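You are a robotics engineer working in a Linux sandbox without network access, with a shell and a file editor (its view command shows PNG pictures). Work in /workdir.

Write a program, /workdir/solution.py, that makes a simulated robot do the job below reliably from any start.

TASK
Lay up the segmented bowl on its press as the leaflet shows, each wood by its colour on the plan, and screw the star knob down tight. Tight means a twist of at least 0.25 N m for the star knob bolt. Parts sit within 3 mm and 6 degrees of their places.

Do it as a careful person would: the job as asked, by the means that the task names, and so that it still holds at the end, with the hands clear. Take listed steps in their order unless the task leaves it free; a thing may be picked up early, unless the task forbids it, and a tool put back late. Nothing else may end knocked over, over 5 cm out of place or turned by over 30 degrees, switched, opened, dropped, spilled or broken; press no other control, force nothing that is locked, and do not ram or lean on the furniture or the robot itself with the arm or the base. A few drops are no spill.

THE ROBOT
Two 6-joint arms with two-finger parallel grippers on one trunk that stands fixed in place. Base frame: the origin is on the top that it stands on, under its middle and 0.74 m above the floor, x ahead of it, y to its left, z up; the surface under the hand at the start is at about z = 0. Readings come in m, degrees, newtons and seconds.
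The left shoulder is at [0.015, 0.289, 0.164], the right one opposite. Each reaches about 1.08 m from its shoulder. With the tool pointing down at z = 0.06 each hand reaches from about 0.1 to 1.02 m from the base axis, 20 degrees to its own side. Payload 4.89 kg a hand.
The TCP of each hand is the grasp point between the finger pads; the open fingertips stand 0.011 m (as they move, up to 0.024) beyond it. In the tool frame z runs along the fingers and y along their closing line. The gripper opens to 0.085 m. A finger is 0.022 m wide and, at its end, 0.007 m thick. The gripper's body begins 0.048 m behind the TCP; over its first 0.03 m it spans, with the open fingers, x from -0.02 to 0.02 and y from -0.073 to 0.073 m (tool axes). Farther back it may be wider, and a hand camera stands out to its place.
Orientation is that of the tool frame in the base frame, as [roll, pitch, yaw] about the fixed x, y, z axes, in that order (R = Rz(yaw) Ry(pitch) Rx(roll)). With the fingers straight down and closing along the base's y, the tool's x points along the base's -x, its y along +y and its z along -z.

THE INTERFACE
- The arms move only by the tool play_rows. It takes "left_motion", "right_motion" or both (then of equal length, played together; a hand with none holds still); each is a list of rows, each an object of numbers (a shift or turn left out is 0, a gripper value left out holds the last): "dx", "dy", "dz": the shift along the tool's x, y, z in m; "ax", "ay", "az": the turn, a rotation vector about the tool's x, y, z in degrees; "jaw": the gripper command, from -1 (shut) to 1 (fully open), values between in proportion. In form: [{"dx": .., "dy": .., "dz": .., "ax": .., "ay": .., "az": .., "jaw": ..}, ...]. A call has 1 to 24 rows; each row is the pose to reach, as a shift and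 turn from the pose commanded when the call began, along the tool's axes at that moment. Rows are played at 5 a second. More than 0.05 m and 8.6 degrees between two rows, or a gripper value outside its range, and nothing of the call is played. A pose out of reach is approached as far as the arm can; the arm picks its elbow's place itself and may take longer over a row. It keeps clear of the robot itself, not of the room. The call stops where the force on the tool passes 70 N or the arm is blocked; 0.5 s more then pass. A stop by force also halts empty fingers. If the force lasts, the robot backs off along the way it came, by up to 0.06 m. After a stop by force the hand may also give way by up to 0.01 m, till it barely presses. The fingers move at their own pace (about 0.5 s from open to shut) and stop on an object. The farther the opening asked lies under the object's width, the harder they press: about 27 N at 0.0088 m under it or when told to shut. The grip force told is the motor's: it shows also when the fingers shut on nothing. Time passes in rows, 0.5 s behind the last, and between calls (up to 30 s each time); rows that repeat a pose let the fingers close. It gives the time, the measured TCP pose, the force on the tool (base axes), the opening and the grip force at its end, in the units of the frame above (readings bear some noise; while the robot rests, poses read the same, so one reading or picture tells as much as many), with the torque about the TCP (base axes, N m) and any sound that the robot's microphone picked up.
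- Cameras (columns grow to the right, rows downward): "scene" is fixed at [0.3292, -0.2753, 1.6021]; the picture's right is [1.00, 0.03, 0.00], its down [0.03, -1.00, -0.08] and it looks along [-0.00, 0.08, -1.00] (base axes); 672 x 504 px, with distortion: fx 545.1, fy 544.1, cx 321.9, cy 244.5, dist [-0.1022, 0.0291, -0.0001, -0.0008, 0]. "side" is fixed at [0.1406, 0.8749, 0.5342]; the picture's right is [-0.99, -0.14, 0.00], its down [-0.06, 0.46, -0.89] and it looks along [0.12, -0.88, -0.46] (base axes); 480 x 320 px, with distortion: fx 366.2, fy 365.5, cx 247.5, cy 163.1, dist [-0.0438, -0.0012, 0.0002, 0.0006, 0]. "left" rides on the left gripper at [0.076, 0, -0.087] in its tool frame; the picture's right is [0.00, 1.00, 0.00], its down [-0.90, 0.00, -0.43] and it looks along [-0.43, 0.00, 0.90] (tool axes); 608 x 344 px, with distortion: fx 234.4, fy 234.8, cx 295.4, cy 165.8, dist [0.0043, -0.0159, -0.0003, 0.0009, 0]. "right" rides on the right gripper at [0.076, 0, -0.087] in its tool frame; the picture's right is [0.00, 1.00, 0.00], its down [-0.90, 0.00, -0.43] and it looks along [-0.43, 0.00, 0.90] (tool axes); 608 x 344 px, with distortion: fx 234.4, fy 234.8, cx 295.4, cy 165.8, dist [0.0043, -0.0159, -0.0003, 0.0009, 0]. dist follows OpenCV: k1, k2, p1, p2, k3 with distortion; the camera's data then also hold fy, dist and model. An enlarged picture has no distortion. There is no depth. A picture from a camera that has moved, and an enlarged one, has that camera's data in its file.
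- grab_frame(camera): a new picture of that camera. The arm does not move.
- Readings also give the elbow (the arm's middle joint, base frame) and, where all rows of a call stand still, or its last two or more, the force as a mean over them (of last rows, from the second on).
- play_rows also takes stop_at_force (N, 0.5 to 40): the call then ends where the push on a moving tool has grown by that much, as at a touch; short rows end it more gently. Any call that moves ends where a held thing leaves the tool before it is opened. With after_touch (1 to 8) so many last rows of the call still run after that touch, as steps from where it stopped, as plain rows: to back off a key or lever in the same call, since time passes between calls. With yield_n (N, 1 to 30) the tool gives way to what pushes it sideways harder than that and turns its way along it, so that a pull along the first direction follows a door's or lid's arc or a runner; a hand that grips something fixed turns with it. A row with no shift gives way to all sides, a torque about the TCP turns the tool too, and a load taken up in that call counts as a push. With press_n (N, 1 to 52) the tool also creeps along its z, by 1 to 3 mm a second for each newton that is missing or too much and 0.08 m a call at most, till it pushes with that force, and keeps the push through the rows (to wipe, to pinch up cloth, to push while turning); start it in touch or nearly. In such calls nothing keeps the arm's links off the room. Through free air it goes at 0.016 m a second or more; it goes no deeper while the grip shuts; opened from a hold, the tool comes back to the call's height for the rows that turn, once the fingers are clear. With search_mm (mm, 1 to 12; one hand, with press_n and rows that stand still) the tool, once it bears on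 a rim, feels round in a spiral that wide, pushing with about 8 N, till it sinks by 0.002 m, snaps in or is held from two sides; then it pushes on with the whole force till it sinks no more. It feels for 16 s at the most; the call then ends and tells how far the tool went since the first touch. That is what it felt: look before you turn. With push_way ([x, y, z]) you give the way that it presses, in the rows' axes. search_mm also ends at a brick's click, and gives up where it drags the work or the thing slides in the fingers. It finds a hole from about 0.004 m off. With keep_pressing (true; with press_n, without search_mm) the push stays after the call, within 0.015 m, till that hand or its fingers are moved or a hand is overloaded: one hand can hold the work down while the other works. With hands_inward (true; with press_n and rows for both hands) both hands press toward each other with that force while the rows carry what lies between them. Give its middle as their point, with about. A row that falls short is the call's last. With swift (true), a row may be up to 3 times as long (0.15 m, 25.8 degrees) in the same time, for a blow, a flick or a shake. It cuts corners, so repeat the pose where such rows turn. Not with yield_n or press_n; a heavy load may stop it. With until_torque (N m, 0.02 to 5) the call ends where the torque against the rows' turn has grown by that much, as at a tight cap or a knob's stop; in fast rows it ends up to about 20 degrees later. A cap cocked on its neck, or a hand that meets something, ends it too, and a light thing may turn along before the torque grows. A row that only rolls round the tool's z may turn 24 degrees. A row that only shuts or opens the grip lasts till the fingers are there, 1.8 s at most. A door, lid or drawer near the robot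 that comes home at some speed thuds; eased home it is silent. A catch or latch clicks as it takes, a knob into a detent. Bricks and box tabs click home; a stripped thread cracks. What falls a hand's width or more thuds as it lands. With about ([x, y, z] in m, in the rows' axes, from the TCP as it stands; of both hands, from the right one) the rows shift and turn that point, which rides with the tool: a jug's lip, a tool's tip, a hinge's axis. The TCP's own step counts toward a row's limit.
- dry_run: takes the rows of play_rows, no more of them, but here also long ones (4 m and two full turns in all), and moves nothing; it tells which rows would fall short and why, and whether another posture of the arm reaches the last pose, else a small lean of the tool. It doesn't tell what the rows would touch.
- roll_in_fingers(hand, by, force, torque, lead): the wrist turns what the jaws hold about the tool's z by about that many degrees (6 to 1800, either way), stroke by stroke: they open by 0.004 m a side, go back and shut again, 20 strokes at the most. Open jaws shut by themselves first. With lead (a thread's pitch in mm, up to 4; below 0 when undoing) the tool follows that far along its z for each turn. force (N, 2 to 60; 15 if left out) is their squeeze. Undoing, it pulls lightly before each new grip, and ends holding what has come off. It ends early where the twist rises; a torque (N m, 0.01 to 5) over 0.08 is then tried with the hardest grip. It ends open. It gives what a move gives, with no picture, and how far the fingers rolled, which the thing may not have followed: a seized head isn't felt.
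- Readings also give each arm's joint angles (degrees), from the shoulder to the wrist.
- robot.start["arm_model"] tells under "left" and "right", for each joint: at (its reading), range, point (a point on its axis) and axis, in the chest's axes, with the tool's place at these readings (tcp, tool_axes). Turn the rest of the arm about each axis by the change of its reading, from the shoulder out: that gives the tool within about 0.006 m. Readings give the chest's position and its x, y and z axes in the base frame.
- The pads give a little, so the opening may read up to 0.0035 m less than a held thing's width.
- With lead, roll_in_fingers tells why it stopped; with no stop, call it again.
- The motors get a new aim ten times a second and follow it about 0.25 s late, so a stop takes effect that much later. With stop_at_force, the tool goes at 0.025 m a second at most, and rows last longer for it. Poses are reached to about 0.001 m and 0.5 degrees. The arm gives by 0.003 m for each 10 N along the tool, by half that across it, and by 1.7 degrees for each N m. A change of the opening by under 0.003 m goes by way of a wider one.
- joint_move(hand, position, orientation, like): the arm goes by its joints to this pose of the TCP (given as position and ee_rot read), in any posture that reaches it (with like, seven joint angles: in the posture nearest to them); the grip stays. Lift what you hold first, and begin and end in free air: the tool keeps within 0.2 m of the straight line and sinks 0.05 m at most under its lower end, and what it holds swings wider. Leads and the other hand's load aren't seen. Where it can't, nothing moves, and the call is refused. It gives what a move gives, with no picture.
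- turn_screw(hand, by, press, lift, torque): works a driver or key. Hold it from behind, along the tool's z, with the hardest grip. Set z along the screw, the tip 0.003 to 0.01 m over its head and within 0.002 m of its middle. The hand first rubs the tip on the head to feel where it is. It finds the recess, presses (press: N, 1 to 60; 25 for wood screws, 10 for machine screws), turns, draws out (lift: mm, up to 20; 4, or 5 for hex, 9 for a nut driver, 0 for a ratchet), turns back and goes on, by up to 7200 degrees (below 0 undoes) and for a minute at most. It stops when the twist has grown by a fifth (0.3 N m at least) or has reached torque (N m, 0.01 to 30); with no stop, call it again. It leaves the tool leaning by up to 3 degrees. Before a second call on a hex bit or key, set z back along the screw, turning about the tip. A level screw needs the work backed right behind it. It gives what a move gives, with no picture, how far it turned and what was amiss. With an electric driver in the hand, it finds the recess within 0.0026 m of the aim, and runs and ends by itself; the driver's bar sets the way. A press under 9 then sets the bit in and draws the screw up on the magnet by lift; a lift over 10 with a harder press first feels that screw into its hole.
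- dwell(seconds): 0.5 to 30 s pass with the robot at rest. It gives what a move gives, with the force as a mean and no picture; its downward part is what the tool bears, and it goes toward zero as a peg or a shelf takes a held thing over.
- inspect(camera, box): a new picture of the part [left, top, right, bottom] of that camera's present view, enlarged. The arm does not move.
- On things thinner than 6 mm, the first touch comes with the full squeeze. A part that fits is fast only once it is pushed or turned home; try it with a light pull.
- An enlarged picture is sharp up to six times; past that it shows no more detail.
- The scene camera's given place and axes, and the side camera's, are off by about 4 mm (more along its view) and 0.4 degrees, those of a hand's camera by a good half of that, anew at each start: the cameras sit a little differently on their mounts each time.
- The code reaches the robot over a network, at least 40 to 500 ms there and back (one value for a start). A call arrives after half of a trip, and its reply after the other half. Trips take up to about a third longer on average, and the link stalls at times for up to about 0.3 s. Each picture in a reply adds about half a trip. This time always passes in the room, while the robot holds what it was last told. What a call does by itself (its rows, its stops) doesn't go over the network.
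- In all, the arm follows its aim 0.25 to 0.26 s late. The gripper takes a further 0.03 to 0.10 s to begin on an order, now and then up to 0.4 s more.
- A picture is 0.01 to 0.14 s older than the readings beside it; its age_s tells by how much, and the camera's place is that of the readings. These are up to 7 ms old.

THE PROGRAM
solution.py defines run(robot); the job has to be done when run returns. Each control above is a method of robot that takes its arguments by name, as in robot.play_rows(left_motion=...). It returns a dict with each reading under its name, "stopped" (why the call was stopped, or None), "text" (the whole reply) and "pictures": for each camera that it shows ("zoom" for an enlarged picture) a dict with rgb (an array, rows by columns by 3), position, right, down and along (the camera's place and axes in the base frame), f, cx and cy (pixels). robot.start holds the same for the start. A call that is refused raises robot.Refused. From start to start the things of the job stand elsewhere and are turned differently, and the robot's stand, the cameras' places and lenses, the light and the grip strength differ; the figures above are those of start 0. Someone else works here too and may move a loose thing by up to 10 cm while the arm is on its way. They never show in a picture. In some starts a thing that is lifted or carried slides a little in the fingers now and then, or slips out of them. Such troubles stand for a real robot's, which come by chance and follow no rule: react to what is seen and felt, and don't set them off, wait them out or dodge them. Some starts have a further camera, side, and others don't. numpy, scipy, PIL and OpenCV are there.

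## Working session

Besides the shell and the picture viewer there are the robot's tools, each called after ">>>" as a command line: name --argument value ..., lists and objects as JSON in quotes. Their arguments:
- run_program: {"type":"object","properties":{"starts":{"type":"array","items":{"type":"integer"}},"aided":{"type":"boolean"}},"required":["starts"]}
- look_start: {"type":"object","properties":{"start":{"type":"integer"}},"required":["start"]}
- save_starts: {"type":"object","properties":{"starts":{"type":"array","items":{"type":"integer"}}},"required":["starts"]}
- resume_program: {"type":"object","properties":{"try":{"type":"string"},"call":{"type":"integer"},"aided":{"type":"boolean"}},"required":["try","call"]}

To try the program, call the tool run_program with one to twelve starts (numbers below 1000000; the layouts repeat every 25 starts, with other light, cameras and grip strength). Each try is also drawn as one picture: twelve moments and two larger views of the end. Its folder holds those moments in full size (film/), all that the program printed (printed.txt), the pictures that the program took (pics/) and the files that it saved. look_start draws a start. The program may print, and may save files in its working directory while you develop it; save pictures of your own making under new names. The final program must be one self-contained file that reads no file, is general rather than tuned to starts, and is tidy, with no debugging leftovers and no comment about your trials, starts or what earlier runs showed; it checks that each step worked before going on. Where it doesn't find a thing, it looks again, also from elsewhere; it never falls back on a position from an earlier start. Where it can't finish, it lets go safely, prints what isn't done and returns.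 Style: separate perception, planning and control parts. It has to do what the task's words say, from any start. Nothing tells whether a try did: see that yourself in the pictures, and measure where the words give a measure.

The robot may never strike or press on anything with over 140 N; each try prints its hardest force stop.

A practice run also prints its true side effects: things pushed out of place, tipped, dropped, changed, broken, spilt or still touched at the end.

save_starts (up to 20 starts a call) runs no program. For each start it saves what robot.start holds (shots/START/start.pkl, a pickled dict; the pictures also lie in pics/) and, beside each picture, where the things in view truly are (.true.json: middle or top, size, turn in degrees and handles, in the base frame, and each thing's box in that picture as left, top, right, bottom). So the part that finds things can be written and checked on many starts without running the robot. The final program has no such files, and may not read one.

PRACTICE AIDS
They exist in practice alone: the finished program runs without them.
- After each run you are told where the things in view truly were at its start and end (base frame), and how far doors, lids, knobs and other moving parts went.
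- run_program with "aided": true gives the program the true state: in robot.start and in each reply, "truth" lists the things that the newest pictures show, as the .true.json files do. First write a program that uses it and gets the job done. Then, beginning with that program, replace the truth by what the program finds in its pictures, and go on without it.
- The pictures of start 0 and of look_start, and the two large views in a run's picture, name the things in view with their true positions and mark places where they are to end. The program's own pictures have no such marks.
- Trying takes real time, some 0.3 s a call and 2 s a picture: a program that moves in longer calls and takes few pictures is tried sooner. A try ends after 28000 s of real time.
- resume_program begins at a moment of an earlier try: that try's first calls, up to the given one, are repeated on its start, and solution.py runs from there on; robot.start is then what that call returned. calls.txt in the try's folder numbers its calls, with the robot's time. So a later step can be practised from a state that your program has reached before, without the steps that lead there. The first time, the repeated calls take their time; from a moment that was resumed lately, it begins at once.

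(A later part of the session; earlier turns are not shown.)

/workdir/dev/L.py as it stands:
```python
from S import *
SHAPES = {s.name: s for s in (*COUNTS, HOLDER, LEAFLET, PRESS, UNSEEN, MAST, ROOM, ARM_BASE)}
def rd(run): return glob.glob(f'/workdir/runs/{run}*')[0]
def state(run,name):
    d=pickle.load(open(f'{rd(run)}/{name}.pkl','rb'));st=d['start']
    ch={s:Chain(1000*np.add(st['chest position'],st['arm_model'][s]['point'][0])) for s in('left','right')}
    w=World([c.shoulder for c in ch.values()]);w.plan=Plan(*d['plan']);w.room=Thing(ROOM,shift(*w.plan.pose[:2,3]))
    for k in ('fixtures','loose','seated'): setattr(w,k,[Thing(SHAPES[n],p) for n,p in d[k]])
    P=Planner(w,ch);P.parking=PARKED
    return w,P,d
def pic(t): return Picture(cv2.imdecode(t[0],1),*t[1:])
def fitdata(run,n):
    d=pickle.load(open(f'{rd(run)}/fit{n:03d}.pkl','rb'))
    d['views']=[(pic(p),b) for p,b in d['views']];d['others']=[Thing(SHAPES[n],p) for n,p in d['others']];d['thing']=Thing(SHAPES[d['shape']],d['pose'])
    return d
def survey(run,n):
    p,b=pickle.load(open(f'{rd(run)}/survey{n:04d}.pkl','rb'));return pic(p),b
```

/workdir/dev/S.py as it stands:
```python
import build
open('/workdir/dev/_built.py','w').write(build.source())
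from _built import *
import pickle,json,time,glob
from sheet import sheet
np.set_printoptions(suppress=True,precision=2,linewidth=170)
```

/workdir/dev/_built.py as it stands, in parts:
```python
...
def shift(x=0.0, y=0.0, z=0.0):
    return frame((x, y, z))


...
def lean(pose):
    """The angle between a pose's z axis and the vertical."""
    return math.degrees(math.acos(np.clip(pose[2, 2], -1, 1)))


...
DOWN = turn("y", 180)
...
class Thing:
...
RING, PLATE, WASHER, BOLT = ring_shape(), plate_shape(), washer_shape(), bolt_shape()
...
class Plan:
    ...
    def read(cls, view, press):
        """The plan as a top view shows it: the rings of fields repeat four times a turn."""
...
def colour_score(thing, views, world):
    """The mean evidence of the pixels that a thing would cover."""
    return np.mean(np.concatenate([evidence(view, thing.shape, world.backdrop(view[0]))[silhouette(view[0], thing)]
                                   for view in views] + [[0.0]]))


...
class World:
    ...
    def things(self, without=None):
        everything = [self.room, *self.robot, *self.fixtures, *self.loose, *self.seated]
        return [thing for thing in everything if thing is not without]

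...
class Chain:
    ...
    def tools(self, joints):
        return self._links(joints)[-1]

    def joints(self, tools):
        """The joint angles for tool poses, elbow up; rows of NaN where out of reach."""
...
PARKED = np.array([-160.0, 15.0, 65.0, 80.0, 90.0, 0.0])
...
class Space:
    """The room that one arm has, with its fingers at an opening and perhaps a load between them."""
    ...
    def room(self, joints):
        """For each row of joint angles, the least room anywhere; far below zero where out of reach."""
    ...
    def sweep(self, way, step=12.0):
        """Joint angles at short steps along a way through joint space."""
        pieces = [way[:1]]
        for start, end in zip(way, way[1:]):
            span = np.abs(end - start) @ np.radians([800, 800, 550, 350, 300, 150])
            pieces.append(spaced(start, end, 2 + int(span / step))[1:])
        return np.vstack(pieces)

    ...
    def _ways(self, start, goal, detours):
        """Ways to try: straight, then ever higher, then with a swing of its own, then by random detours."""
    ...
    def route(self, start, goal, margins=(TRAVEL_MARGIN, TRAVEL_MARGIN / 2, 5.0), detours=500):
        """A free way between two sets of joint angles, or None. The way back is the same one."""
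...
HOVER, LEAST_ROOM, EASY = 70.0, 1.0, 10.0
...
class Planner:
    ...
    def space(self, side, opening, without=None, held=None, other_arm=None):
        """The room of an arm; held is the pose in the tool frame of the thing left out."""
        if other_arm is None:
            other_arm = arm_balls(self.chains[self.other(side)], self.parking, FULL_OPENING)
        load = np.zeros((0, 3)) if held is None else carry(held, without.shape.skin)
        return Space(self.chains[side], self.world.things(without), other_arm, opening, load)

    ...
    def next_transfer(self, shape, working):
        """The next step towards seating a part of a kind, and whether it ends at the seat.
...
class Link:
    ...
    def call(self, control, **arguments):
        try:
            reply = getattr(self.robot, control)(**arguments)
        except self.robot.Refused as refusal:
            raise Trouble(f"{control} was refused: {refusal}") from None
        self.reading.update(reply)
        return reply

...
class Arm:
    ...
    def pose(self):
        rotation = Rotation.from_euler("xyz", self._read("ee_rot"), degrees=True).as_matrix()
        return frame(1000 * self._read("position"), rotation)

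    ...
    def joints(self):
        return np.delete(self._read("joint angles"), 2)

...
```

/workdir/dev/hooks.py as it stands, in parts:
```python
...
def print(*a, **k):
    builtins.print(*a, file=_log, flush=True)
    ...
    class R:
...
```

```bash
cd /workdir; echo 126; awk '/seated: washer/{f=1} f' runs/030_start126/log.txt | cut -c1-200 | head -52; echo 148;  awk '/seated: washer/{f=1} f' runs/030_start148/log.txt | cut -c1-200 | head -24; echo 140; head -24 runs/030_start140/log.txt | cut -c1-200
```

```text
126
seated: washer, 1.1 mm and 0.3 degrees from its place
-- transfer_next after call 518 t=819.8 real=949 cpu=75
== star knob bolt left True [ 197.86 -173.35   21.8 ] 6.0 5.2 35 52.6
   fit99 call521 star knob bolt sup 0.69 SEARCHED(0.46) REJECTED moved [-1.13  0.12 -2.32  0.41  0.08 -0.07] at [ 200.25 -172.7    22.53]
trouble: the star knob bolt is not where it was
-- free_hand after call 521 t=827.7 real=957 cpu=77
   survey 535 missing [] low []
   fit100 call545 star knob bolt sup 0.65 ANYWHERE moved [   4.6     1.89    8.92  106.53   16.51 -126.93] at [ 196.13 -173.66   22.92]
   hunt star knob bolt [ 191.53 -175.54   14.  ] 3 (array([ 232.74, -162.03,   16.16]), 80.01390661547367)
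-- transfer_next after call 545 t=888.9 real=1053 cpu=111
== star knob bolt left True [ 196.13 -173.66   22.92] 6.0 5.8 50 52.6
   fit101 call547 star knob bolt sup 0.49 SEARCHED(0.45) REJECTED moved [ 0.13  2.39 -0.11 -0.75 -0.23  0.13] at [ 196.93 -175.9    22.78]
trouble: the star knob bolt is not where it was
-- free_hand after call 547 t=922.4 real=1068 cpu=113
trouble: the left arm finds no free way
-- free_hand after call 548 t=926.0 real=1102 cpu=135
trouble: the left arm finds no free way
-- free_hand after call 549 t=950.2 real=1154 cpu=157
trouble: the left arm finds no free way
-- free_hand after call 550 t=974.7 real=1192 cpu=177
trouble: the left arm finds no free way
-- free_hand after call 551 t=997.9 real=1221 cpu=195
   survey 565 missing [] low []
   fit102 call575 star knob bolt sup 0.68 ANYWHERE moved [   4.85    1.61    8.81  106.06   16.42 -127.3 ] at [ 196.38 -173.93   22.81]
   hunt star knob bolt [ 191.53 -175.54   14.  ] 3 (array([ 232.94, -162.33,   15.77]), 79.59823144973885)
-- transfer_next after call 575 t=1086.8 real=1328 cpu=242
== star knob bolt left True [ 196.38 -173.93   22.81] 6.0 6.0 20 52.6
   fit103 call577 star knob bolt sup 0.89 SEARCHED(0.89) moved [ 1.29 -0.1  -0.71  0.02  0.66 -0.  ] at [ 196.8  -173.69   21.4 ]
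   fit104 call581 star knob bolt sup 0.86 SEARCHED(0.86) moved [ 0.92  0.23  0.92  0.01  0.31 -0.  ] at [ 195.86 -174.22   20.65]
   fit105 call596 star knob bolt sup 0.74 SEARCHED(0.74) moved [-1.09 -0.28 -0.7   0.2  -0.26 -0.15] at [380.23 -50.56 250.68]
   fit106 call605 star knob bolt sup 0.75 SEARCHED(0.75) moved [-1.23 -0.01 -0.14 -0.06 -0.03  0.  ] at [380.42 -49.35 238.99]
   [612 t=1205.7] play_rows [3] {'stop_at_force': 10} -> stopped in row 3 (left hand): FORCE
lowered [-0.03 -0.01  7.09  0.04 -0.09  0.03]
-- tighten after call 614 t=1208.4 real=1456 cpu=248
   [623 t=1243.2] play_rows [1] {'stop_at_force': 4} -> stopped in row 1 (right hand): FORCE
knob gap 5.564667966529839
   [684 t=1378.8] play_rows [15] {'until_torque': 0.2} -> stopped in row 12 (right hand): the torque grew by the amount asked; the commanded pose is now the measured one
twists [0.44 0.53 0.45 0.48 0.43 0.41 0.56 0.6  0.65]
tightened: star knob, by 1901 degrees to a twist of 0.53 N m
   [697 t=1396.8] play_rows [1] {'stop_at_force': 4} -> stopped in row 1 (right hand): FORCE
knob gap -2.1353320334701493
too high 0.30000000000001137
-- free_hand after call 699 t=1399.5 real=1595 cpu=249
done: the bowl is laid up and the star knob is tight
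END real 1600 cpu 249
148
seated: washer, 0.9 mm and 0.1 degrees from its place
-- transfer_next after call 612 t=1101.1 real=1175 cpu=136
== star knob bolt left False [ 182.45 -351.9    21.8 ] 6.0 7.5 22 9.5
   fit114 call621 star knob bolt sup 0.81 SEARCHED(0.81) moved [-1.04 -1.21 -1.12  0.48 -0.04 -0.08] at [ 182.28 -350.15   22.64]
   fit115 call623 star knob bolt sup 0.88 SEARCHED(0.88) moved [-0.7   0.1  -0.12 -0.04 -0.09  0.01] at [ 182.51 -350.03   23.31]
   fit116 call628 star knob bolt sup 0.91 SEARCHED(0.91) moved [-0.47 -0.33  0.01  0.65 -1.72 -0.12] at [ 310.02 -513.72   67.15]
   [629 t=1158.0] play_rows [2] {'stop_at_force': 4} -> stopped in row 2 (left hand): FORCE
-- transfer_next after call 631 t=1160.7 real=1219 cpu=144
== star knob bolt right True [ 311.35 -512.88   25.  ] 6.0 5.1 65 52.6
   fit117 call638 star knob bolt sup 0.46 SEARCHED(0.46) REJECTED moved [ 0.43 -0.06 -1.17  0.89  0.11 -0.15] at [ 311.84 -511.92   24.37]
trouble: the star knob bolt is not where it was
-- free_hand after call 638 t=1190.7 real=1235 cpu=146
   survey 650 missing [] low []
   fit118 call658 star knob bolt sup 0.75 ANYWHERE moved [  1.56  18.63   8.62  80.31  48.02 -95.55] at [ 313.22 -512.5    22.62]
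   hunt star knob bolt [ 311.66 -531.14   14.  ] 3 (array([ 331.4 , -478.66,   15.9 ]), 80.0913862043059)
-- transfer_next after call 658 t=1226.2 real=1290 cpu=175
== star knob bolt right True [ 313.22 -512.5    22.62] 6.0 5.3 50 52.6
   fit119 call660 star knob bolt sup 0.48 SEARCHED(0.48) REJECTED moved [ 0.9   1.14 -0.9  -0.15 -0.13  0.03] at [ 314.57 -512.41   21.58]
trouble: the star knob bolt is not where it was
-- free_hand after call 660 t=1255.1 real=1310 cpu=176
   survey 672 missing [] low []
   fit120 call680 star knob bolt sup 0.74 ANYWHERE moved [  1.9   18.68   8.8   79.71  47.75 -95.81] at [ 313.57 -512.46   22.8 ]
   hunt star knob bolt [ 311.66 -531.14   14.  ] 3 (array([ 331.66, -478.65,   15.71]), 79.5168581314054)
-- transfer_next after call 680 t=1289.7 real=1369 cpu=206
140
   plan 1 [ 377.53 -152.32    0.      0.      0.      0.34] -22.5 cam [0. 0. 0. 0. 0. 0.] 1.0
   survey 13 missing ['washer'] low []
   plan 6 [ 376.94 -149.89    0.      0.      0.     -0.11] -22.5 cam [0. 0. 0. 0. 0. 0.] 0.28
   plan 6 [ 379.88 -150.08    0.11    0.      0.     -0.12] -22.5 cam [ 0.99 -2.4  -2.11  0.13  0.02 -0.05] 0.99
   plan 6 [ 379.27 -149.97    0.      0.      0.     -0.04] -22.5 cam [0. 0. 0. 0. 0. 0.] 0.31
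   plan 6 [ 379.88 -150.      0.74    0.      0.     -0.22] -22.5 cam [ 0.11 -0.78 -3.52  0.07  0.14  0.16] 0.99
   plan 1 [ 380.04 -150.01    0.      0.      0.     -0.17] -22.5 cam [0. 0. 0. 0. 0. 0.] 1.0
   survey 40 missing ['washer'] low []
   fit1 call43 bolt holder sup 0.22 SEARCHED(0.22) REJECTED moved [-2.27  2.78  0.26  0.01  0.02 -0.  ] at [ 230.33 -323.08    0.26]
trouble: the bolt holder is not where it was
   plan 1 [ 380.04 -150.01    0.      0.      0.     -0.17] -22.5 cam [0. 0. 0. 0. 0. 0.] 1.0
   survey 55 missing ['washer'] low []
   plan 6 [ 379.95 -150.05    0.      0.      0.     -0.12] -22.5 cam [0. 0. 0. 0. 0. 0.] 0.99
   plan 6 [ 379.9  -150.06    0.39    0.      0.     -0.25] -22.5 cam [ 0.3  -0.19 -0.23 -0.08 -0.09  0.11] 0.99
   plan 6 [ 379.97 -150.1     0.      0.      0.     -0.22] -22.5 cam [0. 0. 0. 0. 0. 0.] 0.9
   plan 6 [ 379.98 -150.08    0.14    0.      0.     -0.38] -22.5 cam [ 0.44  0.16  0.65  0.11 -0.11  0.13] 0.99
   plan 1 [ 380.03 -150.05    0.      0.      0.     -0.32] -22.5 cam [0. 0. 0. 0. 0. 0.] 1.0
   survey 82 missing ['washer'] low []
   fit2 call85 bolt holder sup 0.87 SEARCHED(0.25) moved [ 7.21 -3.25 -0.34  0.32 -0.19  0.  ] at [ 239.61 -327.9    -0.34]
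   fit3 call87 bolt holder sup 0.85 SEARCHED(0.85) moved [ 0.1  -0.04 -0.17 -0.08 -0.01  0.  ] at [ 239.71 -327.94   -0.51]
   [92 t=225.8] play_rows [1] {'stop_at_force': 4} -> stopped in row 1 (left hand): FORCE
   fit4 call95 bolt holder sup 0.84 SEARCHED(0.84) moved [-0.39 -1.15  0.2   0.03 -0.01 -0.  ] at [ 280.71 -344.15   -0.32]
shifted: bolt holder, out of the arm's way
   survey 111 missing [] low []
```

```bash
cd /workdir; echo 148; grep -B6 -A22 "has slipped" runs/030_start148/log.txt | cut -c1-200; echo 103; grep -B5 -A9 "was not lifted" runs/030_start103/log.txt | cut -c1-220
```

```text
148
SEATED [-0.09  0.08  0.83 -0.13  0.17 -0.34]
seated: short cream segment, 0.8 mm and 0.4 degrees from its place
-- transfer_next after call 94 t=206.3 real=317 cpu=38
== short cream segment left True [175.03 128.74   0.  ] 6.0 3.7 0 28
   fit9 call97 short cream segment sup 0.99  moved [-0.96 -2.33  1.17 -0.03 -0.11  0.29] at [176.63 126.8    1.17]
   fit10 call99 short cream segment sup 0.98  moved [-0.33  0.01  0.09  0.04  0.03 -0.  ] at [176.47 126.51   1.26]
trouble: the short cream segment has slipped out of the fingers
-- free_hand after call 103 t=224.1 real=337 cpu=39
   [104 t=224.9] play_rows [2] {'stop_at_force': 15} -> stopped in row 1 (left hand): the held thing left the tool; the commanded pose is now the measured one
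   survey 117 missing [] low []
   fit11 call121 short cream segment sup 1.00  moved [-0.06  0.33  0.05 -0.16 -0.09  0.22] at [ 321.56 -150.41   33.28]
-- transfer_next after call 121 t=265.9 real=394 cpu=48
== short cream segment right True [228.31 -15.32   0.  ] 6.0 3.5 0 28
   fit12 call123 short cream segment sup 0.24 SEARCHED(0.24) REJECTED moved [ 3.55 -1.02 -0.5   0.03 -0.01  1.16] at [231.57 -17.06  -0.5 ]
trouble: the short cream segment is not where it was
-- free_hand after call 123 t=268.7 real=399 cpu=49
   survey 136 missing [] low []
   fit13 call147 short cream segment sup 0.90 ANYWHERE moved [   7.05   10.37   -0.02  -12.27 -120.07  121.34] at [234.73  -4.03  13.98]
   hunt short cream segment [227.68 -14.4   14.  ] 3 (array([231.49, -19.19,  14.15]), 89.35591011120236)
-- transfer_next after call 147 t=331.2 real=479 cpu=64
== short cream segment right True [122.73 227.41   0.  ] 6.0 3.7 0 28
   fit14 call150 short cream segment sup 0.99  moved [-1.96 -2.41  0.95 -0.12 -0.18 -0.45] at [124.14 224.64   0.95]
   fit15 call154 short cream segment sup 0.99  moved [-0.07 -0.3   0.16 -0.02  0.04 -0.02] at [124.39 224.45   1.11]
   fit16 call159 short cream segment sup 0.91 SEARCHED(0.91) moved [ 0.34  0.03 -2.61  0.11 -0.03  0.26] at [380.41 -91.    75.49]
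   fit17 call163 short cream segment sup 0.98  moved [ 0.03 -0.07 -0.08 -0.07  0.04 -0.06] at [380.03 -92.01  45.11]
   [168 t=367.6] play_rows [2] {'stop_at_force': 10} -> stopped in row 2 (right hand): FORCE
lowered [ 0.18  0.01  0.11 -0.16 -0.29  0.23]
   fit18 call171 short cream segment sup 1.00  moved [ 0.12 -0.36  0.42  0.02 -0.    0.04] at [380.19 -92.53  32.93]
SEATED [ 0.3  -0.35  0.53 -0.14 -0.29  0.27]
103
-- transfer_next after call 511 t=822.4 real=950 cpu=102
== pressure plate right True [ 275.56 -493.57    0.  ] 6.0 4.3 15 50
   fit98 call513 pressure plate sup 0.82 SEARCHED(0.82) moved [ 0.31  0.26  0.57  0.01 -0.13  0.  ] at [ 275.85 -493.3     0.57]
   fit99 call517 pressure plate sup 0.83 SEARCHED(0.83) moved [-0.01  0.15  0.23 -0.05 -0.07  0.  ] at [ 275.84 -493.16    0.8 ]
   [521 t=840.0] play_rows [4] {} -> stopped in row 4 (right hand): the held thing left the tool; the commanded pose is now the measured one
trouble: the pressure plate was not lifted
-- free_hand after call 521 t=840.0 real=966 cpu=105
   survey 533 missing [] low []
   fit100 call541 pressure plate sup 0.88 ANYWHERE moved [  3.64 -17.04 -14.08   0.15  -0.11  -5.78] at [ 284.94 -495.31   -0.08]
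   hunt pressure plate [ 281.3  -478.28   14.  ] 3 (array([ 284.9 , -495.36,   18.17]), 0.1897221085289918)
-- transfer_next after call 541 t=877.2 real=1033 cpu=118
== pressure plate right True [ 284.94 -495.31   -0.08] 6.0 4.3 15 50
   fit101 call544 pressure plate sup 0.82 SEARCHED(0.82) moved [-0.06  0.08  0.62 -0.12 -0.06  0.  ] at [ 284.89 -495.23    0.53]
   fit102 call546 pressure plate sup 0.74 SEARCHED(0.74) moved [-0.21  0.04  0.2   0.03 -0.15 -0.  ] at [ 284.68 -495.16    0.73]
   fit103 call552 pressure plate sup 0.72 SEARCHED(0.72) moved [-0.04 -0.08  0.72  0.01  0.26  0.04] at [328.9  -98.22 128.19]
--
-- transfer_next after call 581 t=943.4 real=1112 cpu=126
== star knob bolt right True [ 392.5  -289.12   21.8 ] 6.0 5.2 50 52.6
   fit111 call583 star knob bolt sup 0.75 SEARCHED(0.75) moved [ 0.46  0.04  1.    0.47 -0.27 -0.08] at [ 393.52 -289.42   21.51]
   fit112 call587 star knob bolt sup 0.80 SEARCHED(0.80) moved [-0.65 -0.09  0.58 -0.23 -0.47  0.03] at [ 393.92 -289.65   22.25]
   [590 t=958.2] play_rows [4] {} -> stopped in row 4 (right hand): the held thing left the tool; the commanded pose is now the measured one
trouble: the star knob bolt was not lifted
-- free_hand after call 590 t=958.2 real=1126 cpu=129
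   survey 603 missing [] low []
   fit113 call614 star knob bolt sup 0.85 ANYWHERE moved [-16.38   4.59   7.54   8.3   79.93  -9.85] at [ 420.01 -300.81   21.54]
   hunt star knob bolt [ 436.39 -305.4    14.  ] 3 (array([ 382.4 , -292.92,   14.93]), 80.23783325000667)
-- transfer_next after call 614 t=1008.9 real=1176 cpu=139
== star knob bolt right True [ 420.01 -300.81   21.54] 6.0 5.2 50 52.6
   fit114 call616 star knob bolt sup 0.77 SEARCHED(0.77) moved [ 0.34 -0.52 -1.12  0.12  0.05 -0.02] at [ 418.88 -301.1    21.01]
   fit115 call618 star knob bolt sup 0.69 SEARCHED(0.69) moved [-0.23  0.42  0.25 -0.26 -0.16  0.04] at [ 419.17 -300.74   21.28]
   fit116 call631 star knob bolt sup 0.73 SEARCHED(0.73) moved [-0.83  0.02 -2.72 -0.31 -0.12  0.04] at [ 330.31 -101.3   248.98]
```

```bash
cd /workdir/dev; python - <<'E'
import cv2,numpy as np
f=[('126',99),('126',101),('126',103),('148',117),('148',119),('140',1)]
a=[cv2.imread(f'/workdir/runs/030_start{s}/fit{n:03d}.jpg') for s,n in f]
a=[cv2.resize(i,(608,int(i.shape[0]*608/i.shape[1]))) for i in a]
h=max(i.shape[0] for i in a)
a=[np.pad(i,((0,h-i.shape[0]),(0,0),(0,0))) for i in a]
cv2.imwrite('a.png',np.vstack([np.hstack(a[:3]),np.hstack(a[3:])]))
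E
sed -n 228,248p ../src/10_models.py; cat ../src/21_edges.py | sed -n 1,150p
```

```text
def bolt_shape():
    solids = [Solid(-SHAFT_LENGTH, 0, 4.6), Solid(0, COLLAR_HEIGHT, 11.5), Solid(COLLAR_HEIGHT, KNOB_TOP, 21.5),
              Solid(COLLAR_HEIGHT + 3, KNOB_TOP - 3, KNOB_RADIUS - 1)]
    edges = [circle((0, 0, -SHAFT_LENGTH), 4, 16), circle((0, 0, 0), 11.5, 24)]
    edges += [circle((0, 0, z), 21.5, 36) for z in (COLLAR_HEIGHT, KNOB_TOP)]
    rods = [(0, 0, -SHAFT_LENGTH + 2, -2, 4.6), (0, 0, 1, COLLAR_HEIGHT - 1, 11.5)]
    grips = grips_round(shift(z=(COLLAR_HEIGHT + KNOB_TOP) / 2), 2 * KNOB_RADIUS, (12, 7))
    grips = [grip for grip in grips if not pinches(grip, solids[0])]
    for grip in grips:
        shaft = -grip.tool[2, :3]
        grip.exact = shaft[0] > 0.2 and shaft[2] > 0.2
        grip.cost += 5 * max(0.0, shaft[0] - 0.72)
    for below in (18, 35, 52, 70):
        grips += grips_round(shift(z=-below), 9.5, (6, 3), 1.5 + below / 30,
                             angles=(*range(60, 121, 15), *range(240, 301, 15)))
    grips = [Grip(turn("z", roll) @ grip.tool, grip.width, grip.cost + 0.02 * abs(roll), grip.exact)
             for grip in grips for roll in (0, -20, 20, -35, 35)]
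    lying = shift(z=21.8) @ turn("y", 80.5)
    return Shape("star knob bolt", "grey", solids, np.vstack(edges), rods, grips, [lying], heart=(0, 0, 15),
                 least_support=0.54)



def outline(thing, eye):
    """A thing's edges as seen from a place: points with tangents, in its own frame."""
    eye, edges = carry(inverse(thing.pose), eye), [thing.shape.edges]
    for x, y, bottom, top, radius in thing.shape.rods:
        towards = eye[:2] - (x, y)
        if length(towards) > 1.5 * radius:
            for side in (-1, 1):
                way = bearing(towards) + side * math.degrees(math.acos(radius / length(towards)))
                foot = (x, y, 0) + radius * heading(way)
                edges.append(line(foot + bottom * UP, foot + top * UP, 2.0))
    return np.vstack(edges)


def in_sight(points, eye, things, balls):
    """Which points neither things nor the robot's balls hide from the eye."""
    rays = unit(eye - points)
    steps = points[:, None] + rays[:, None] * np.array([1, 2, 3.5, 6, 9, 13, 18, 24, 31, 40, 52, 68, 90])[:, None]
    seen = np.ones(len(points), bool)
    for thing in things:
        near = length(steps - thing.centre) < thing.shape.reach
        if near.any():
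            seen[np.nonzero(near)[0][thing.distance(steps[near]) < -0.12]] = False
    offsets = balls[None, :, :3] - points[:, None]
    along = np.sum(offsets * rays[:, None], -1)
    between = (along > 0) & (along < length(eye - points)[:, None] - balls[:, 3])
    return seen & ~np.any(between & (np.sum(offsets**2, -1) - along**2 < balls[:, 3] ** 2), 1)


def find_edges(picture, pose, edges, reach, contrast=None):
    """Looks across each model edge, up to reach pixels to either side, for the edge in the picture.

    contrast gives, for each point, the change of colour expected towards the left of its tangent.
    Returns the pixels found, the directions looked along, and where there was an edge.
    """
    pixels = picture.project(carry(pose, edges[:, :3]))
    ahead = picture.project(carry(pose, edges[:, :3] + 0.2 * edges[:, 3:])) - pixels
    along = unit(ahead)
    across = np.c_[along[:, 1], -along[:, 0]]
    offsets = np.arange(-math.ceil(reach) - 1.5, math.ceil(reach) + 1.6, 0.5)
    profile = 0
    for aside in (-1.5, 0, 1.5):
        where = pixels[:, None] + offsets[:, None] * across[:, None] + aside * along[:, None]
        profile += cv2.remap(picture.smooth, where.astype(np.float32), None, cv2.INTER_CUBIC,
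                             borderMode=cv2.BORDER_REPLICATE) / 3
    change, offsets = (profile[:, 4:] - profile[:, :-4]) / 2, offsets[2:-2]
    if contrast is None:
        strength = length(change - 0.6 * change.mean(-1, keepdims=True))
    else:
        strength = np.sum(change * contrast[:, None], -1)
    rows = np.arange(len(edges))
    peaks = (strength[:, 1:-1] >= strength[:, :-2]) & (strength[:, 1:-1] >= strength[:, 2:])
    best = 1 + np.argmax(peaks * strength[:, 1:-1] * np.exp(-(offsets[1:-1] / reach) ** 2), 1)
    before, peak, after = (strength[rows, best + k] for k in (-1, 0, 1))
    found = offsets[best] + 0.25 * (before - after) / np.minimum(before - 2 * peak + after, -1e-6)
    good = peaks[rows, best - 1] & (peak > 0.6 + 0.012 * profile.mean((1, 2)))
    return pixels + np.where(good, found, 0)[:, None] * across, across, good


def rightly_matched(model, found, across, scale):
    """Which edges found in a picture lie nearer to their own model edge than to one beside it."""
    aside = np.sum((model[None] - model[:, None]) * across[:, None], -1)
    error = np.sum((found - model) * across, 1)[:, None]
    ahead = np.sqrt(np.maximum(length(model[None] - model[:, None]) ** 2 - aside**2, 0))
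    rival = (np.abs(across @ across.T) > 0.95) & (ahead < 3 * scale) & (np.abs(aside) > 0.3 * scale + 0.15 * ahead)
    return ~np.any(rival & (np.abs(error - aside) < np.abs(error)), 1)


def solve(misfit, start, spread):
    """The values, near zero as spread says, that make a misfit in pixels small; outliers count little."""
    free = np.flatnonzero(spread)

    def expand(scaled):
        values = np.zeros(len(spread))
        values[free] = scaled * spread[free]
        return values

    def robust(scaled):
        errors = misfit(expand(scaled))
        return np.r_[errors * np.sqrt(np.log1p(errors**2) / np.maximum(errors**2, 1e-12)), 2 * scaled]

    return expand(least_squares(robust, start[free] / spread[free], method="lm", xtol=1e-4, ftol=1e-5).x)


def refine(thing, views, spread, reaches, others=(), axes=None):
    """Fits a thing's edges to views, each a picture with the robot's balls at that moment.

    spread says how far the pose may be off along and about axes (the thing's own if none are
    given); reaches are the search widths of the rounds, in mm. Returns the thing at its fitted
    pose, and the share of its edges in sight that the pictures bear out.
    """
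    axes = thing.pose @ shift(*thing.shape.centre) if axes is None else axes
    held, values, spread = inverse(axes) @ thing.pose, np.zeros(6), np.array(spread, float)

    def pose_for(twist):
        return axes @ from_twist(twist) @ held

    def errors(twist):
        pose = pose_for(twist)
        return [np.sum((picture.project(carry(pose, points)) - pixels) * across, 1)
                for picture, points, pixels, across, _ in matches]

    for reach in reaches:
        trial, matches, beside = Thing(thing.shape, pose_for(values)), [], []
        for picture, balls in views:
            edges, scale = outline(trial, picture.eye), picture.pixels_per_mm(trial.centre)
            points = carry(trial.pose, edges[:, :3])
            apart_from_others = np.all([other.distance(points) > 2 for other in others], 0)
            edges = edges[picture.holds(picture.project(points), 4) & apart_from_others
                          & in_sight(points, picture.eye, [trial, *others], balls)]
            if len(edges):
                model = picture.project(carry(trial.pose, edges[:, :3]))
                pixels, across, good = find_edges(picture, trial.pose, edges, max(1.5, reach * scale))
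                good &= rightly_matched(model, pixels, across, scale)
                matches.append((picture, edges[good, :3], pixels[good], across[good], max(0.8, 0.45 * scale)))
                beside.append(length(model[:, None] - model[good]) < 1.4 * scale)
        if sum(len(match[1]) for match in matches) < 12:
            return thing, 0.0
        values = solve(lambda twist: np.concatenate(errors(twist)), values, spread)
    # Of two edges close beside each other, as at a bevel, a picture may show only one.
    borne_out = np.concatenate([near[:, np.abs(error) < match[4]].any(1)
                                for near, error, match in zip(beside, errors(values), matches)])
    return Thing(thing.shape, pose_for(values)), borne_out.sum() / max(len(borne_out), 0.2 * len(thing.shape.edges))


def quarter_turn(picture, pose, radius, height):
    """The logarithms of the colours round a circle, degree by degree, summed over its four quarters."""
    pixels = picture.project(carry(pose, radius * heading(np.arange(360)) + height * UP))
    colours = cv2.remap(picture.smooth, pixels[None].astype(np.float32), None, cv2.INTER_LINEAR)
    return np.log(colours + 4).reshape(4, 90, 3).sum(0)


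def by_its_holes(picture, ring):
    """The rim ring, turned so that its holes lie on the dark spots of its band."""
    brightness = quarter_turn(picture, ring.pose, RING_HOLES, RING_HEIGHT)[:, 0]
    within, beside = (np.mean([np.roll(brightness, step) for step in steps], 0)
                      for steps in ((-1, 0, 1), (-6, -5, 5, 6)))
    return Thing(RING, ring.pose @ turn("z", np.argmin(within - beside)))


@dataclass
class Plan:
    """The plan on the press. Its frame has a white inner field at 0 degrees; red_at is -22.5 or 22.5."""
    pose: np.ndarray
    red_at: float

    @classmethod
    def read(cls, view, press):
        """The plan as a top view shows it: the rings of fields repeat four times a turn."""
```

View /workdir/dev/a.png

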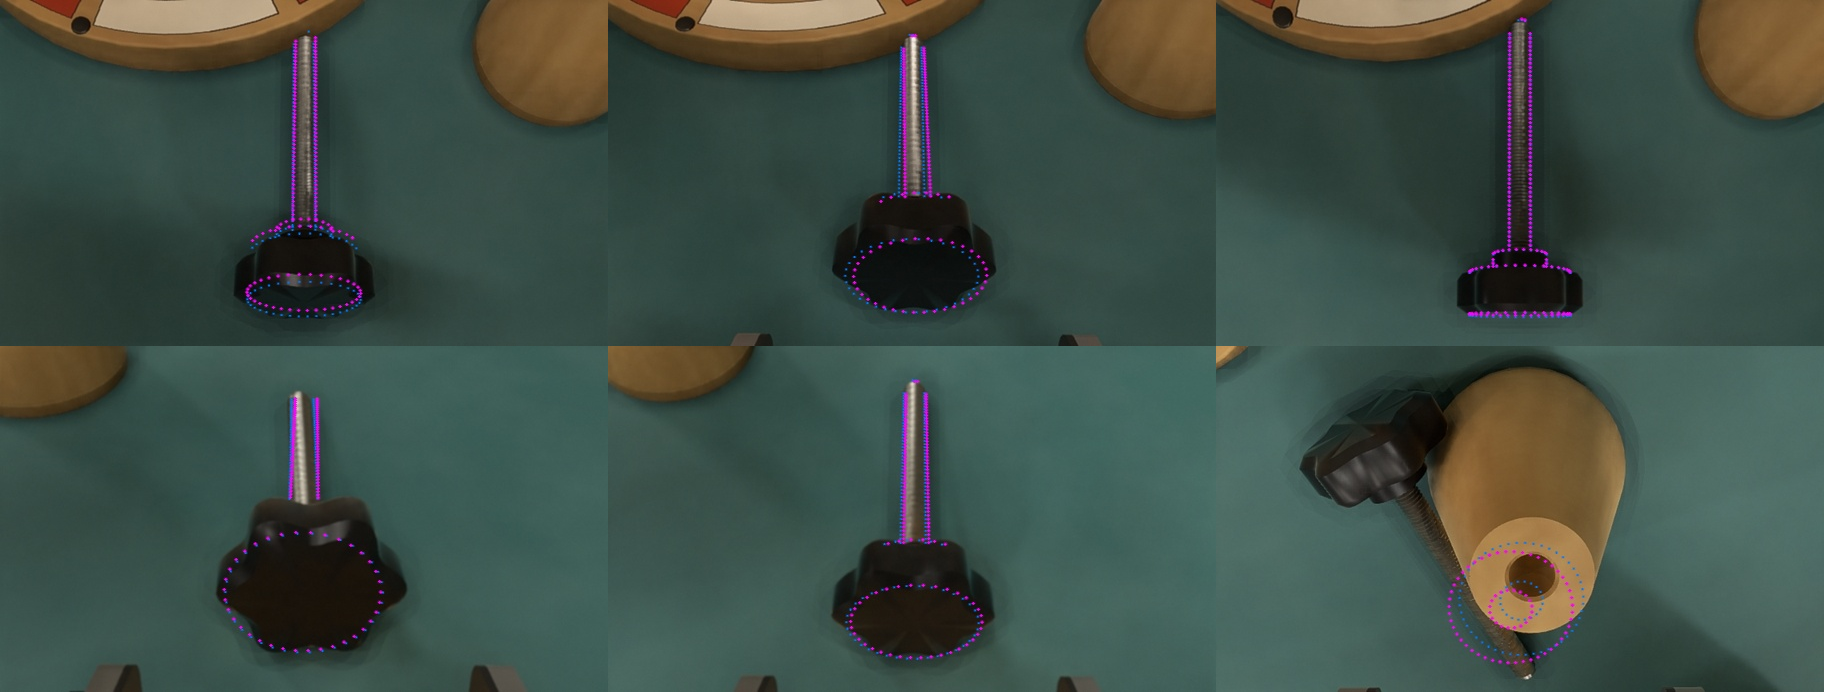

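```bash
cd /workdir/dev; cat > q45.py <<'E'
from L import *
import re,os
for d in sorted(glob.glob('/workdir/runs/0[123]*')):
    if not os.path.exists(d+'/log.txt') or int(d.split('/')[-1][:3])<16: continue
    L=open(d+'/log.txt').read().split('\n')
    for i,l in enumerate(L):
        m=re.match(r'\s+fit(\d+) call(\d+) star knob bolt sup ([\d.]+) (.*)moved',l)
        if m and 'ANYWHERE' not in l and (float(m[3])<0.66 or 'REJ' in l):
            run=d.split('/')[-1]
            try: f=fitdata(run,int(m[1]))
            except Exception as e: continue
            if f.get('spread') is None or f['spread'][1]==0.8: continue
            st=[int(x[-8:-4]) for x in glob.glob(d+'/state*.pkl')]; st=max(s for s in st if s<int(m[2]))
            w,P,_=state(run,f'state{st:04d}')
            w.loose=[t for t in w.loose if t.shape is not BOLT]
            nxt=next((x for x in L[i+1:i+14] if 'hunt star' in x or 'fit' in x and 'bolt' in x),'')
            print(run,m[1],m[3],m[4],'col',round(colour_score(Thing(BOLT,f['out']),f['views'],w),2),round(colour_score(f['thing'],f['views'],w),2),f['out'][:3,3],'|',nxt[-32:])
E
OMP_NUM_THREADS=1 python q45.py
```

```text
Traceback (most recent call last):
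  File "/workdir/dev/q45.py", line 17, in <module>
    print(run,m[1],m[3],m[4],'col',round(colour_score(Thing(BOLT,f['out']),f['views'],w),2),round(colour_score(f['thing'],f['views'],w),2),f['out'][:3,3],'|',nxt[-32:])
                                         ~~~~~~~~~~~~^^^^^^^^^^^^^^^^^^^^^^^^^^^^^^^^^^^
  File "/workdir/dev/_built.py", line 1004, in colour_score
    return np.mean(np.concatenate([evidence(view, thing.shape, world.backdrop(view[0]))[silhouette(view[0], thing)]
                                   ~~~~~~~~^^^^^^^^^^^^^^^^^^^^^^^^^^^^^^^^^^^^^^^^^^^^
  File "/workdir/dev/_built.py", line 939, in evidence
    labels, fields, blue = colour_labels(picture), backdrop == colour_index("white"), picture.tints[..., 1]
                           ~~~~~~~~~~~~~^^^^^^^^^
  File "/workdir/dev/_built.py", line 776, in colour_labels
    tints, weights = picture.tints - picture.table_tint, np.array([1, 1, 0.15], np.float32)
                     ~~~~~~~~~~~~~~^~~~~~~~~~~~~~~~~~~~
TypeError: unsupported operand type(s) for -: 'float' and 'NoneType'
```

```bash
cd /workdir/dev; cat > q46.py <<'E'
from L import *
w,P,d=state('030_start126','state0545')
t,final=P.next_transfer(BOLT,'left')
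print(t.side,final,t.cost,lean(t.thing.pose@t.grip.tool@DOWN))
ch=P.chains[t.side]
hov=t.thing.pose@t.grip.tool@shift(z=-HOVER)
w.loose.remove(t.thing)
for back in (0,45,90,135,180,225):
    tool=hov@shift(z=-back); j=ch.joints(tool)[0]
    sp=P.space(t.side,t.opening)
    t0=time.time(); r=sp.route(j,PARKED)
    print(back,tool[:3,3],j,sp.room(j),None if r is None else len(r),round(time.time()-t0,1))
    print([ (x.shape.name,round(float(Space(ch,[x],sp.other_arm,t.opening).room(j)[0]),1)) for x in w.things() if x not in w.seated])
E
OMP_NUM_THREADS=1 python q46.py; sed -n '544,553p' ../runs/030_start126/calls.txt; python - <<'E'
import cv2,numpy as np,glob
print(sorted(glob.glob('/workdir/runs/030_start126/film/*')))
E
```

```text
left True 5.156925003627429 35.01390661547364
0 [ 137.28 -192.34   90.11] [ 83.03  31.57  93.46 117.66 124.33 -77.07] [40.] 4 0.2
[('wall and next benches', 40.0), ('mast', 40.0), ('arm base', 40.0), ('arm base', 40.0), ('press', 40.0), ('leaflet', 40.0), ('bolt holder', 40.0)]
45 [ 112.67 -200.16  126.96] [ 85.27  29.98  89.28 110.39 124.01 -74.39] [40.] 4 0.2
[('wall and next benches', 40.0), ('mast', 40.0), ('arm base', 40.0), ('arm base', 40.0), ('press', 40.0), ('leaflet', 40.0), ('bolt holder', 40.0)]
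90 [  88.06 -207.97  163.82] [ 87.45  29.05  84.36 103.08 123.65 -71.81] [40.] 4 0.2
[('wall and next benches', 40.0), ('mast', 40.0), ('arm base', 40.0), ('arm base', 40.0), ('press', 40.0), ('leaflet', 40.0), ('bolt holder', 40.0)]
135 [  63.45 -215.78  200.67] [ 89.57  28.79  78.64  95.74 123.24 -69.31] [40.] 4 0.2
[('wall and next benches', 40.0), ('mast', 40.0), ('arm base', 40.0), ('arm base', 40.0), ('press', 40.0), ('leaflet', 40.0), ('bolt holder', 40.0)]
180 [  38.84 -223.6   237.53] [ 91.62  29.25  72.04  88.28 122.8  -66.92] [40.] 4 0.2
[('wall and next benches', 40.0), ('mast', 40.0), ('arm base', 40.0), ('arm base', 40.0), ('press', 40.0), ('leaflet', 40.0), ('bolt holder', 40.0)]
225 [  14.23 -231.41  274.39] [ 93.62  30.48  64.38  80.62 122.33 -64.62] [40.] 4 0.2
[('wall and next benches', 40.0), ('mast', 40.0), ('arm base', 40.0), ('arm base', 40.0), ('press', 40.0), ('leaflet', 40.0), ('bolt holder', 40.0)]
544 888.9 s play_rows
545 889.2 s inspect
546 922.4 s play_rows
547 922.6 s inspect
548 926.0 s play_rows
549 950.2 s play_rows
550 974.7 s play_rows
551 997.9 s play_rows
552 1017.6 s play_rows
553 1035.7 s play_rows
['/workdir/runs/030_start126/film/00_0s.png', '/workdir/runs/030_start126/film/01_43s.png', '/workdir/runs/030_start126/film/02_97s.png', '/workdir/runs/030_start126/film/03_153s.png', '/workdir/runs/030_start126/film/04_216s.png', '/workdir/runs/030_start126/film/05_309s.png', '/workdir/runs/030_start126/film/06_478s.png', '/workdir/runs/030_start126/film/07_662s.png', '/workdir/runs/030_start126/film/08_864s.png', '/workdir/runs/030_start126/film/09_1036s.png', '/workdir/runs/030_start126/film/10_1243s.png', '/workdir/runs/030_start126/film/11_1415s.png']
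```

```bash
cd /workdir/dev; cat > q46.py <<'E'
from L import *
w,P,d=state('030_start126','state0545')
t,final=P.next_transfer(BOLT,'left')
P.failed.append((t.side,t.thing.pose@t.grip.tool))
t,final=P.next_transfer(BOLT,'left')
print(t.side,final,t.cost,lean(t.thing.pose@t.grip.tool@DOWN))
ch=P.chains[t.side]
hov=t.thing.pose@t.grip.tool@shift(z=-HOVER)
for back in (0,45,90,135,180,225):
    tool=hov@shift(z=-back); j=ch.joints(tool)[0]
    sp=P.space(t.side,t.opening)
    t0=time.time(); r=sp.route(j,PARKED)
    print(back,tool[:3,3],j,sp.room(j),None if r is None else len(r),round(time.time()-t0,1))
    print([ (x.shape.name,round(float(Space(ch,[x],sp.other_arm,t.opening).room(j)[0]),1)) for x in w.things() if x not in w.seated])
    for k,way in zip(range(8),sp._ways(PARKED,j,0)):
        way=np.array(way)
        if np.isnan(way).any(): print('   nan'); continue
        J=sp.sweep(way); R=sp.room(J); i=R.argmin(); print('   ',k,R.min().round(1),J[i],ch.tools(J[i])[0][:3,3])
E
OMP_NUM_THREADS=1 python q46.py; sed -i "s/            st=\[int/            if f['views'][0][0].table_tint is None: continue\n            st=[int/" q45.py; OMP_NUM_THREADS=1 python q45.py
```

```text
left True 5.769972951962746 50.01390661547363
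0 [ 122.9  -196.91   76.27] [ 88.28  37.95  89.14 109.01 137.47 -66.1 ] [5.09] 4 12.1
[('wall and next benches', 5.1), ('mast', 5.1), ('arm base', 5.1), ('arm base', 5.1), ('press', 5.1), ('leaflet', 5.1), ('bolt holder', 5.1), ('star knob bolt', 5.1)]
    0 -104.2 [-30.38  26.98  77.61  95.15 114.78 -34.51] [624.1  712.74 210.98]
    1 -81.5 [-28.91  24.98  76.52  91.96 115.06 -34.9 ] [623.09 694.8  238.4 ]
    2 -65.7 [-34.85  23.39  74.97  89.24 113.93 -33.32] [589.48 744.82 262.97]
    3 -57.2 [-34.15  22.45  73.76  87.05 114.06 -33.51] [589.21 736.09 280.4 ]
    4 -32.9 [-31.99  21.44  71.69  83.81 114.47 -34.08] [595.05 714.25 304.73]
    5 2.2 [-28.6   20.65  67.79  78.87 115.12 -34.98] [605.18 681.46 339.8 ]
    6 4.7 [ 81.16  25.35  58.76  66.55 136.11 -64.21] [ 194.64 -183.29  398.22]
    7 -161.9 [-38.87  37.95  89.14 109.01 137.47 -66.1 ] [513.6  842.33  76.27]
45 [  90.03 -207.34  105.19] [ 91.06  37.45  84.11 100.66 136.54 -62.25] [2.03] None 16.2
[('wall and next benches', 2.0), ('mast', 2.0), ('arm base', 2.0), ('arm base', 2.0), ('press', 2.0), ('leaflet', 2.0), ('bolt holder', 2.0), ('star knob bolt', 2.0)]
    0 -90.4 [-29.82  26.64  74.91  90.71 114.13 -32.28] [625.16 703.31 229.8 ]
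    1 -78.9 [-28.43  25.88  74.36  89.29 114.39 -32.62] [628.1  688.58 241.39]
    2 -66.8 [-35.15  24.26  72.83  86.7  113.14 -30.96] [590.85 746.04 266.23]
    3 -54.4 [-34.12  23.43  71.61  84.56 113.33 -31.21] [592.53 734.56 282.93]
    4 -30.8 [-31.62  22.58  69.45  81.34 113.8  -31.83] [600.32 709.73 306.53]
    5 2.0 [ 91.06  28.51  66.15  73.77 136.54 -62.25] [  90.01 -208.48  314.49]
    6 2.0 [ 91.06  28.72  53.31  61.13 136.54 -62.25] [  90.03 -207.34  400.  ]
    7 -156.7 [-37.47  37.45  84.11 100.66 136.54 -62.25] [531.89 833.96 105.19]
90 [  57.17 -217.78  134.11] [ 93.73  37.64  78.26  92.43 135.53 -58.69] [1.74] None 15.8
[('wall and next benches', 1.7), ('mast', 1.7), ('arm base', 1.7), ('arm base', 1.7), ('press', 1.7), ('leaflet', 1.7), ('bolt holder', 1.7), ('star knob bolt', 1.7)]
    0 -74.7 [-35.86  26.08  71.49  86.08 112.28 -28.71] [594.39 753.94 254.89]
    1 -74.7 [-35.86  26.08  71.49  86.08 112.28 -28.71] [594.39 753.94 254.89]
    2 -67.7 [-35.21  25.28  70.55  84.29 112.39 -28.86] [594.48 745.84 269.35]
    3 -51.7 [-33.84  24.56  69.29  82.18 112.64 -29.18] [598.17 731.41 285.38]
    4 -28.5 [-31.34  23.84  67.01  78.95 113.09 -29.76] [606.21 706.59 308.56]
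    5 1.7 [ 93.73  32.74  64.71  73.99 135.53 -58.69] [  56.76 -224.13  275.39]
    6 1.7 [ 93.73  33.44  54.02  64.   135.53 -58.69] [  56.28 -231.38  340.77]
    7 -144.2 [-33.13  37.64  78.26  92.43 135.53 -58.69] [571.78 800.06 134.11]
135 [  24.31 -228.21  163.02] [ 96.29  38.55  71.5   84.27 134.46 -55.4 ] [1.64] None 15.0
[('wall and next benches', 1.6), ('mast', 1.6), ('arm base', 1.6), ('arm base', 1.6), ('press', 1.6), ('leaflet', 1.6), ('bolt holder', 1.6), ('star knob bolt', 1.6)]
    0 -65.4 [-35.02  26.49  68.17  82.08 111.68 -27.02] [600.64 744.14 271.41]
    1 -65.4 [-35.02  26.49  68.17  82.08 111.68 -27.02] [600.64 744.14 271.41]
    2 -64.4 [-35.02  26.44  68.1   81.96 111.68 -27.02] [600.44 744.   272.36]
    3 -48.7 [-33.64  25.81  66.76  79.86 111.92 -27.32] [604.36 729.59 288.07]
    4 -26.0 [-31.14  25.24  64.34  76.61 112.36 -27.86] [612.74 704.74 310.87]
    5 1.6 [ 96.29  34.57  54.71  63.49 134.46 -55.4 ] [  24.31 -228.21  320.  ]
    6 1.6 [ 96.29  36.41  39.88  50.5  134.46 -55.4 ] [  24.31 -228.21  400.  ]
    7 -142.7 [-29.71  38.55  71.5   84.27 134.46 -55.4 ] [605.22 771.84 163.02]
180 [  -8.55 -238.65  191.94] [ 98.73  40.25  63.66  76.03 133.36 -52.38] [-12.12] None 15.3
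[('wall and next benches', 1.7), ('mast', -12.1), ('arm base', 1.7), ('arm base', 1.7), ('press', 1.7), ('leaflet', 1.7), ('bolt holder', 1.7), ('star knob bolt', 1.7)]
    0 -49.4 [-33.48  27.35  64.34  78.06 111.21 -25.62] [612.   729.16 287.19]
    1 -49.4 [-33.48  27.35  64.34  78.06 111.21 -25.62] [612.   729.16 287.19]
    2 -49.4 [-33.48  27.35  64.34  78.06 111.21 -25.62] [612.   729.16 287.19]
    3 -45.8 [-33.12  27.25  63.99  77.56 111.27 -25.69] [613.19 725.46 290.75]
    4 -23.1 [-30.98  26.8   61.37  74.27 111.62 -26.12] [620.14 703.87 313.52]
    5 -12.1 [ 98.73  40.25  63.66  76.03 133.36 -52.38] [  -8.55 -238.65  191.94]
    6 -12.1 [ 98.73  40.25  63.66  76.03 133.36 -52.38] [  -8.55 -238.65  191.94]
    7 -131.5 [-27.21  40.25  63.66  76.03 133.36 -52.38] [633.35 750.74 191.94]
225 [ -41.41 -249.08  220.86] [101.05  42.88  54.37  67.49 132.24 -49.61] [-23.54] 5 2.4
[('wall and next benches', 1.9), ('mast', -23.5), ('arm base', 1.9), ('arm base', 1.9), ('press', 1.9), ('leaflet', 1.9), ('bolt holder', 1.9), ('star knob bolt', 1.9)]
    0 -33.2 [-31.87  28.68  59.78  73.86 110.73 -24.35] [625.23 714.33 303.18]
    1 -33.2 [-31.87  28.68  59.78  73.86 110.73 -24.35] [625.23 714.33 303.18]
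    2 -33.2 [-31.87  28.68  59.78  73.86 110.73 -24.35] [625.23 714.33 303.18]
    3 -33.2 [-31.87  28.68  59.78  73.86 110.73 -24.35] [625.23 714.33 303.18]
    4 -23.5 [101.05  42.88  54.37  67.49 132.24 -49.61] [ -41.41 -249.08  220.86]
    5 -23.5 [101.05  42.88  54.37  67.49 132.24 -49.61] [ -41.41 -249.08  220.86]
    6 -23.5 [101.05  42.88  54.37  67.49 132.24 -49.61] [ -41.41 -249.08  220.86]
    7 -107.4 [-29.47  42.88  54.37  67.49 132.24 -49.61] [634.32 777.35 220.86]
019_start9 101 0.66 SEARCHED(0.56) REJECTED  col 0.31 0.28 [ 271.85 -148.04   15.79] | 71] at [ 268.14 -147.21   22.17]
019_start9 103 0.58 SEARCHED(0.57) REJECTED  col 0.45 0.44 [ 270.73 -146.36   20.23] | 73] at [ 268.08 -147.01   21.91]
025_start77 125 0.40 SEARCHED(0.39) REJECTED  col 0.74 0.74 [610.61 123.13  22.29] | -0.04] at [598.37 119.27  24.71]
025_start77 128 0.47 SEARCHED(0.44) REJECTED  col 0.73 0.73 [611.14 123.5   22.9 ] | -0.04] at [598.31 119.45  24.71]
025_start77 131 0.48 SEARCHED(0.39) REJECTED  col 0.56 0.56 [604.61 121.78  23.49] | -0.2 ] at [598.58 119.24  24.55]
025_start77 136 0.60 SEARCHED(0.60)  col 0.78 0.77 [509.67 188.48  23.95] | -0.01] at [509.76 188.14  23.56]
025_start77 137 0.63 SEARCHED(0.63)  col 0.77 0.77 [509.76 188.14  23.56] |  2.23] at [380.87 -50.52 247.1 ]
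025_start80 118 0.76 SEARCHED(0.29) REJECTED  col 0.69 -0.07 [ 280.87 -242.59   22.84] | 65] at [ 278.73 -244.36   22.25]
025_start84 133 0.51 SEARCHED(0.51) REJECTED  col 0.47 0.39 [143.47 -16.9   21.99] | 18.81] at [652.87  31.73  81.94]
025_start93 109 0.39 SEARCHED(0.37) REJECTED  col 0.74 0.66 [578.93 213.56  22.56] |  0.16] at [572.49 205.23  25.02]
030_start121 101 0.61 SEARCHED(0.61)  col 0.73 0.73 [ 219.97 -422.42   20.69] | 01] at [ 219.22 -421.82   19.94]
030_start123 108 0.38 SEARCHED(0.33) REJECTED  col 0.09 -0.18 [ 244.32 -530.54   69.27] | 59] at [ 248.84 -504.7    22.7 ]
030_start126 99 0.69 SEARCHED(0.46) REJECTED  col 0.54 0.54 [ 200.25 -172.7    22.53] | 93] at [ 196.13 -173.66   22.92]
030_start126 101 0.49 SEARCHED(0.45) REJECTED  col 0.72 0.76 [ 196.93 -175.9    22.78] | 3 ] at [ 196.38 -173.93   22.81]
030_start148 117 0.46 SEARCHED(0.46) REJECTED  col 0.7 0.71 [ 311.84 -511.92   24.37] | 55] at [ 313.22 -512.5    22.62]
030_start148 119 0.48 SEARCHED(0.48) REJECTED  col 0.8 0.82 [ 314.57 -512.41   21.58] | 81] at [ 313.57 -512.46   22.8 ]
```

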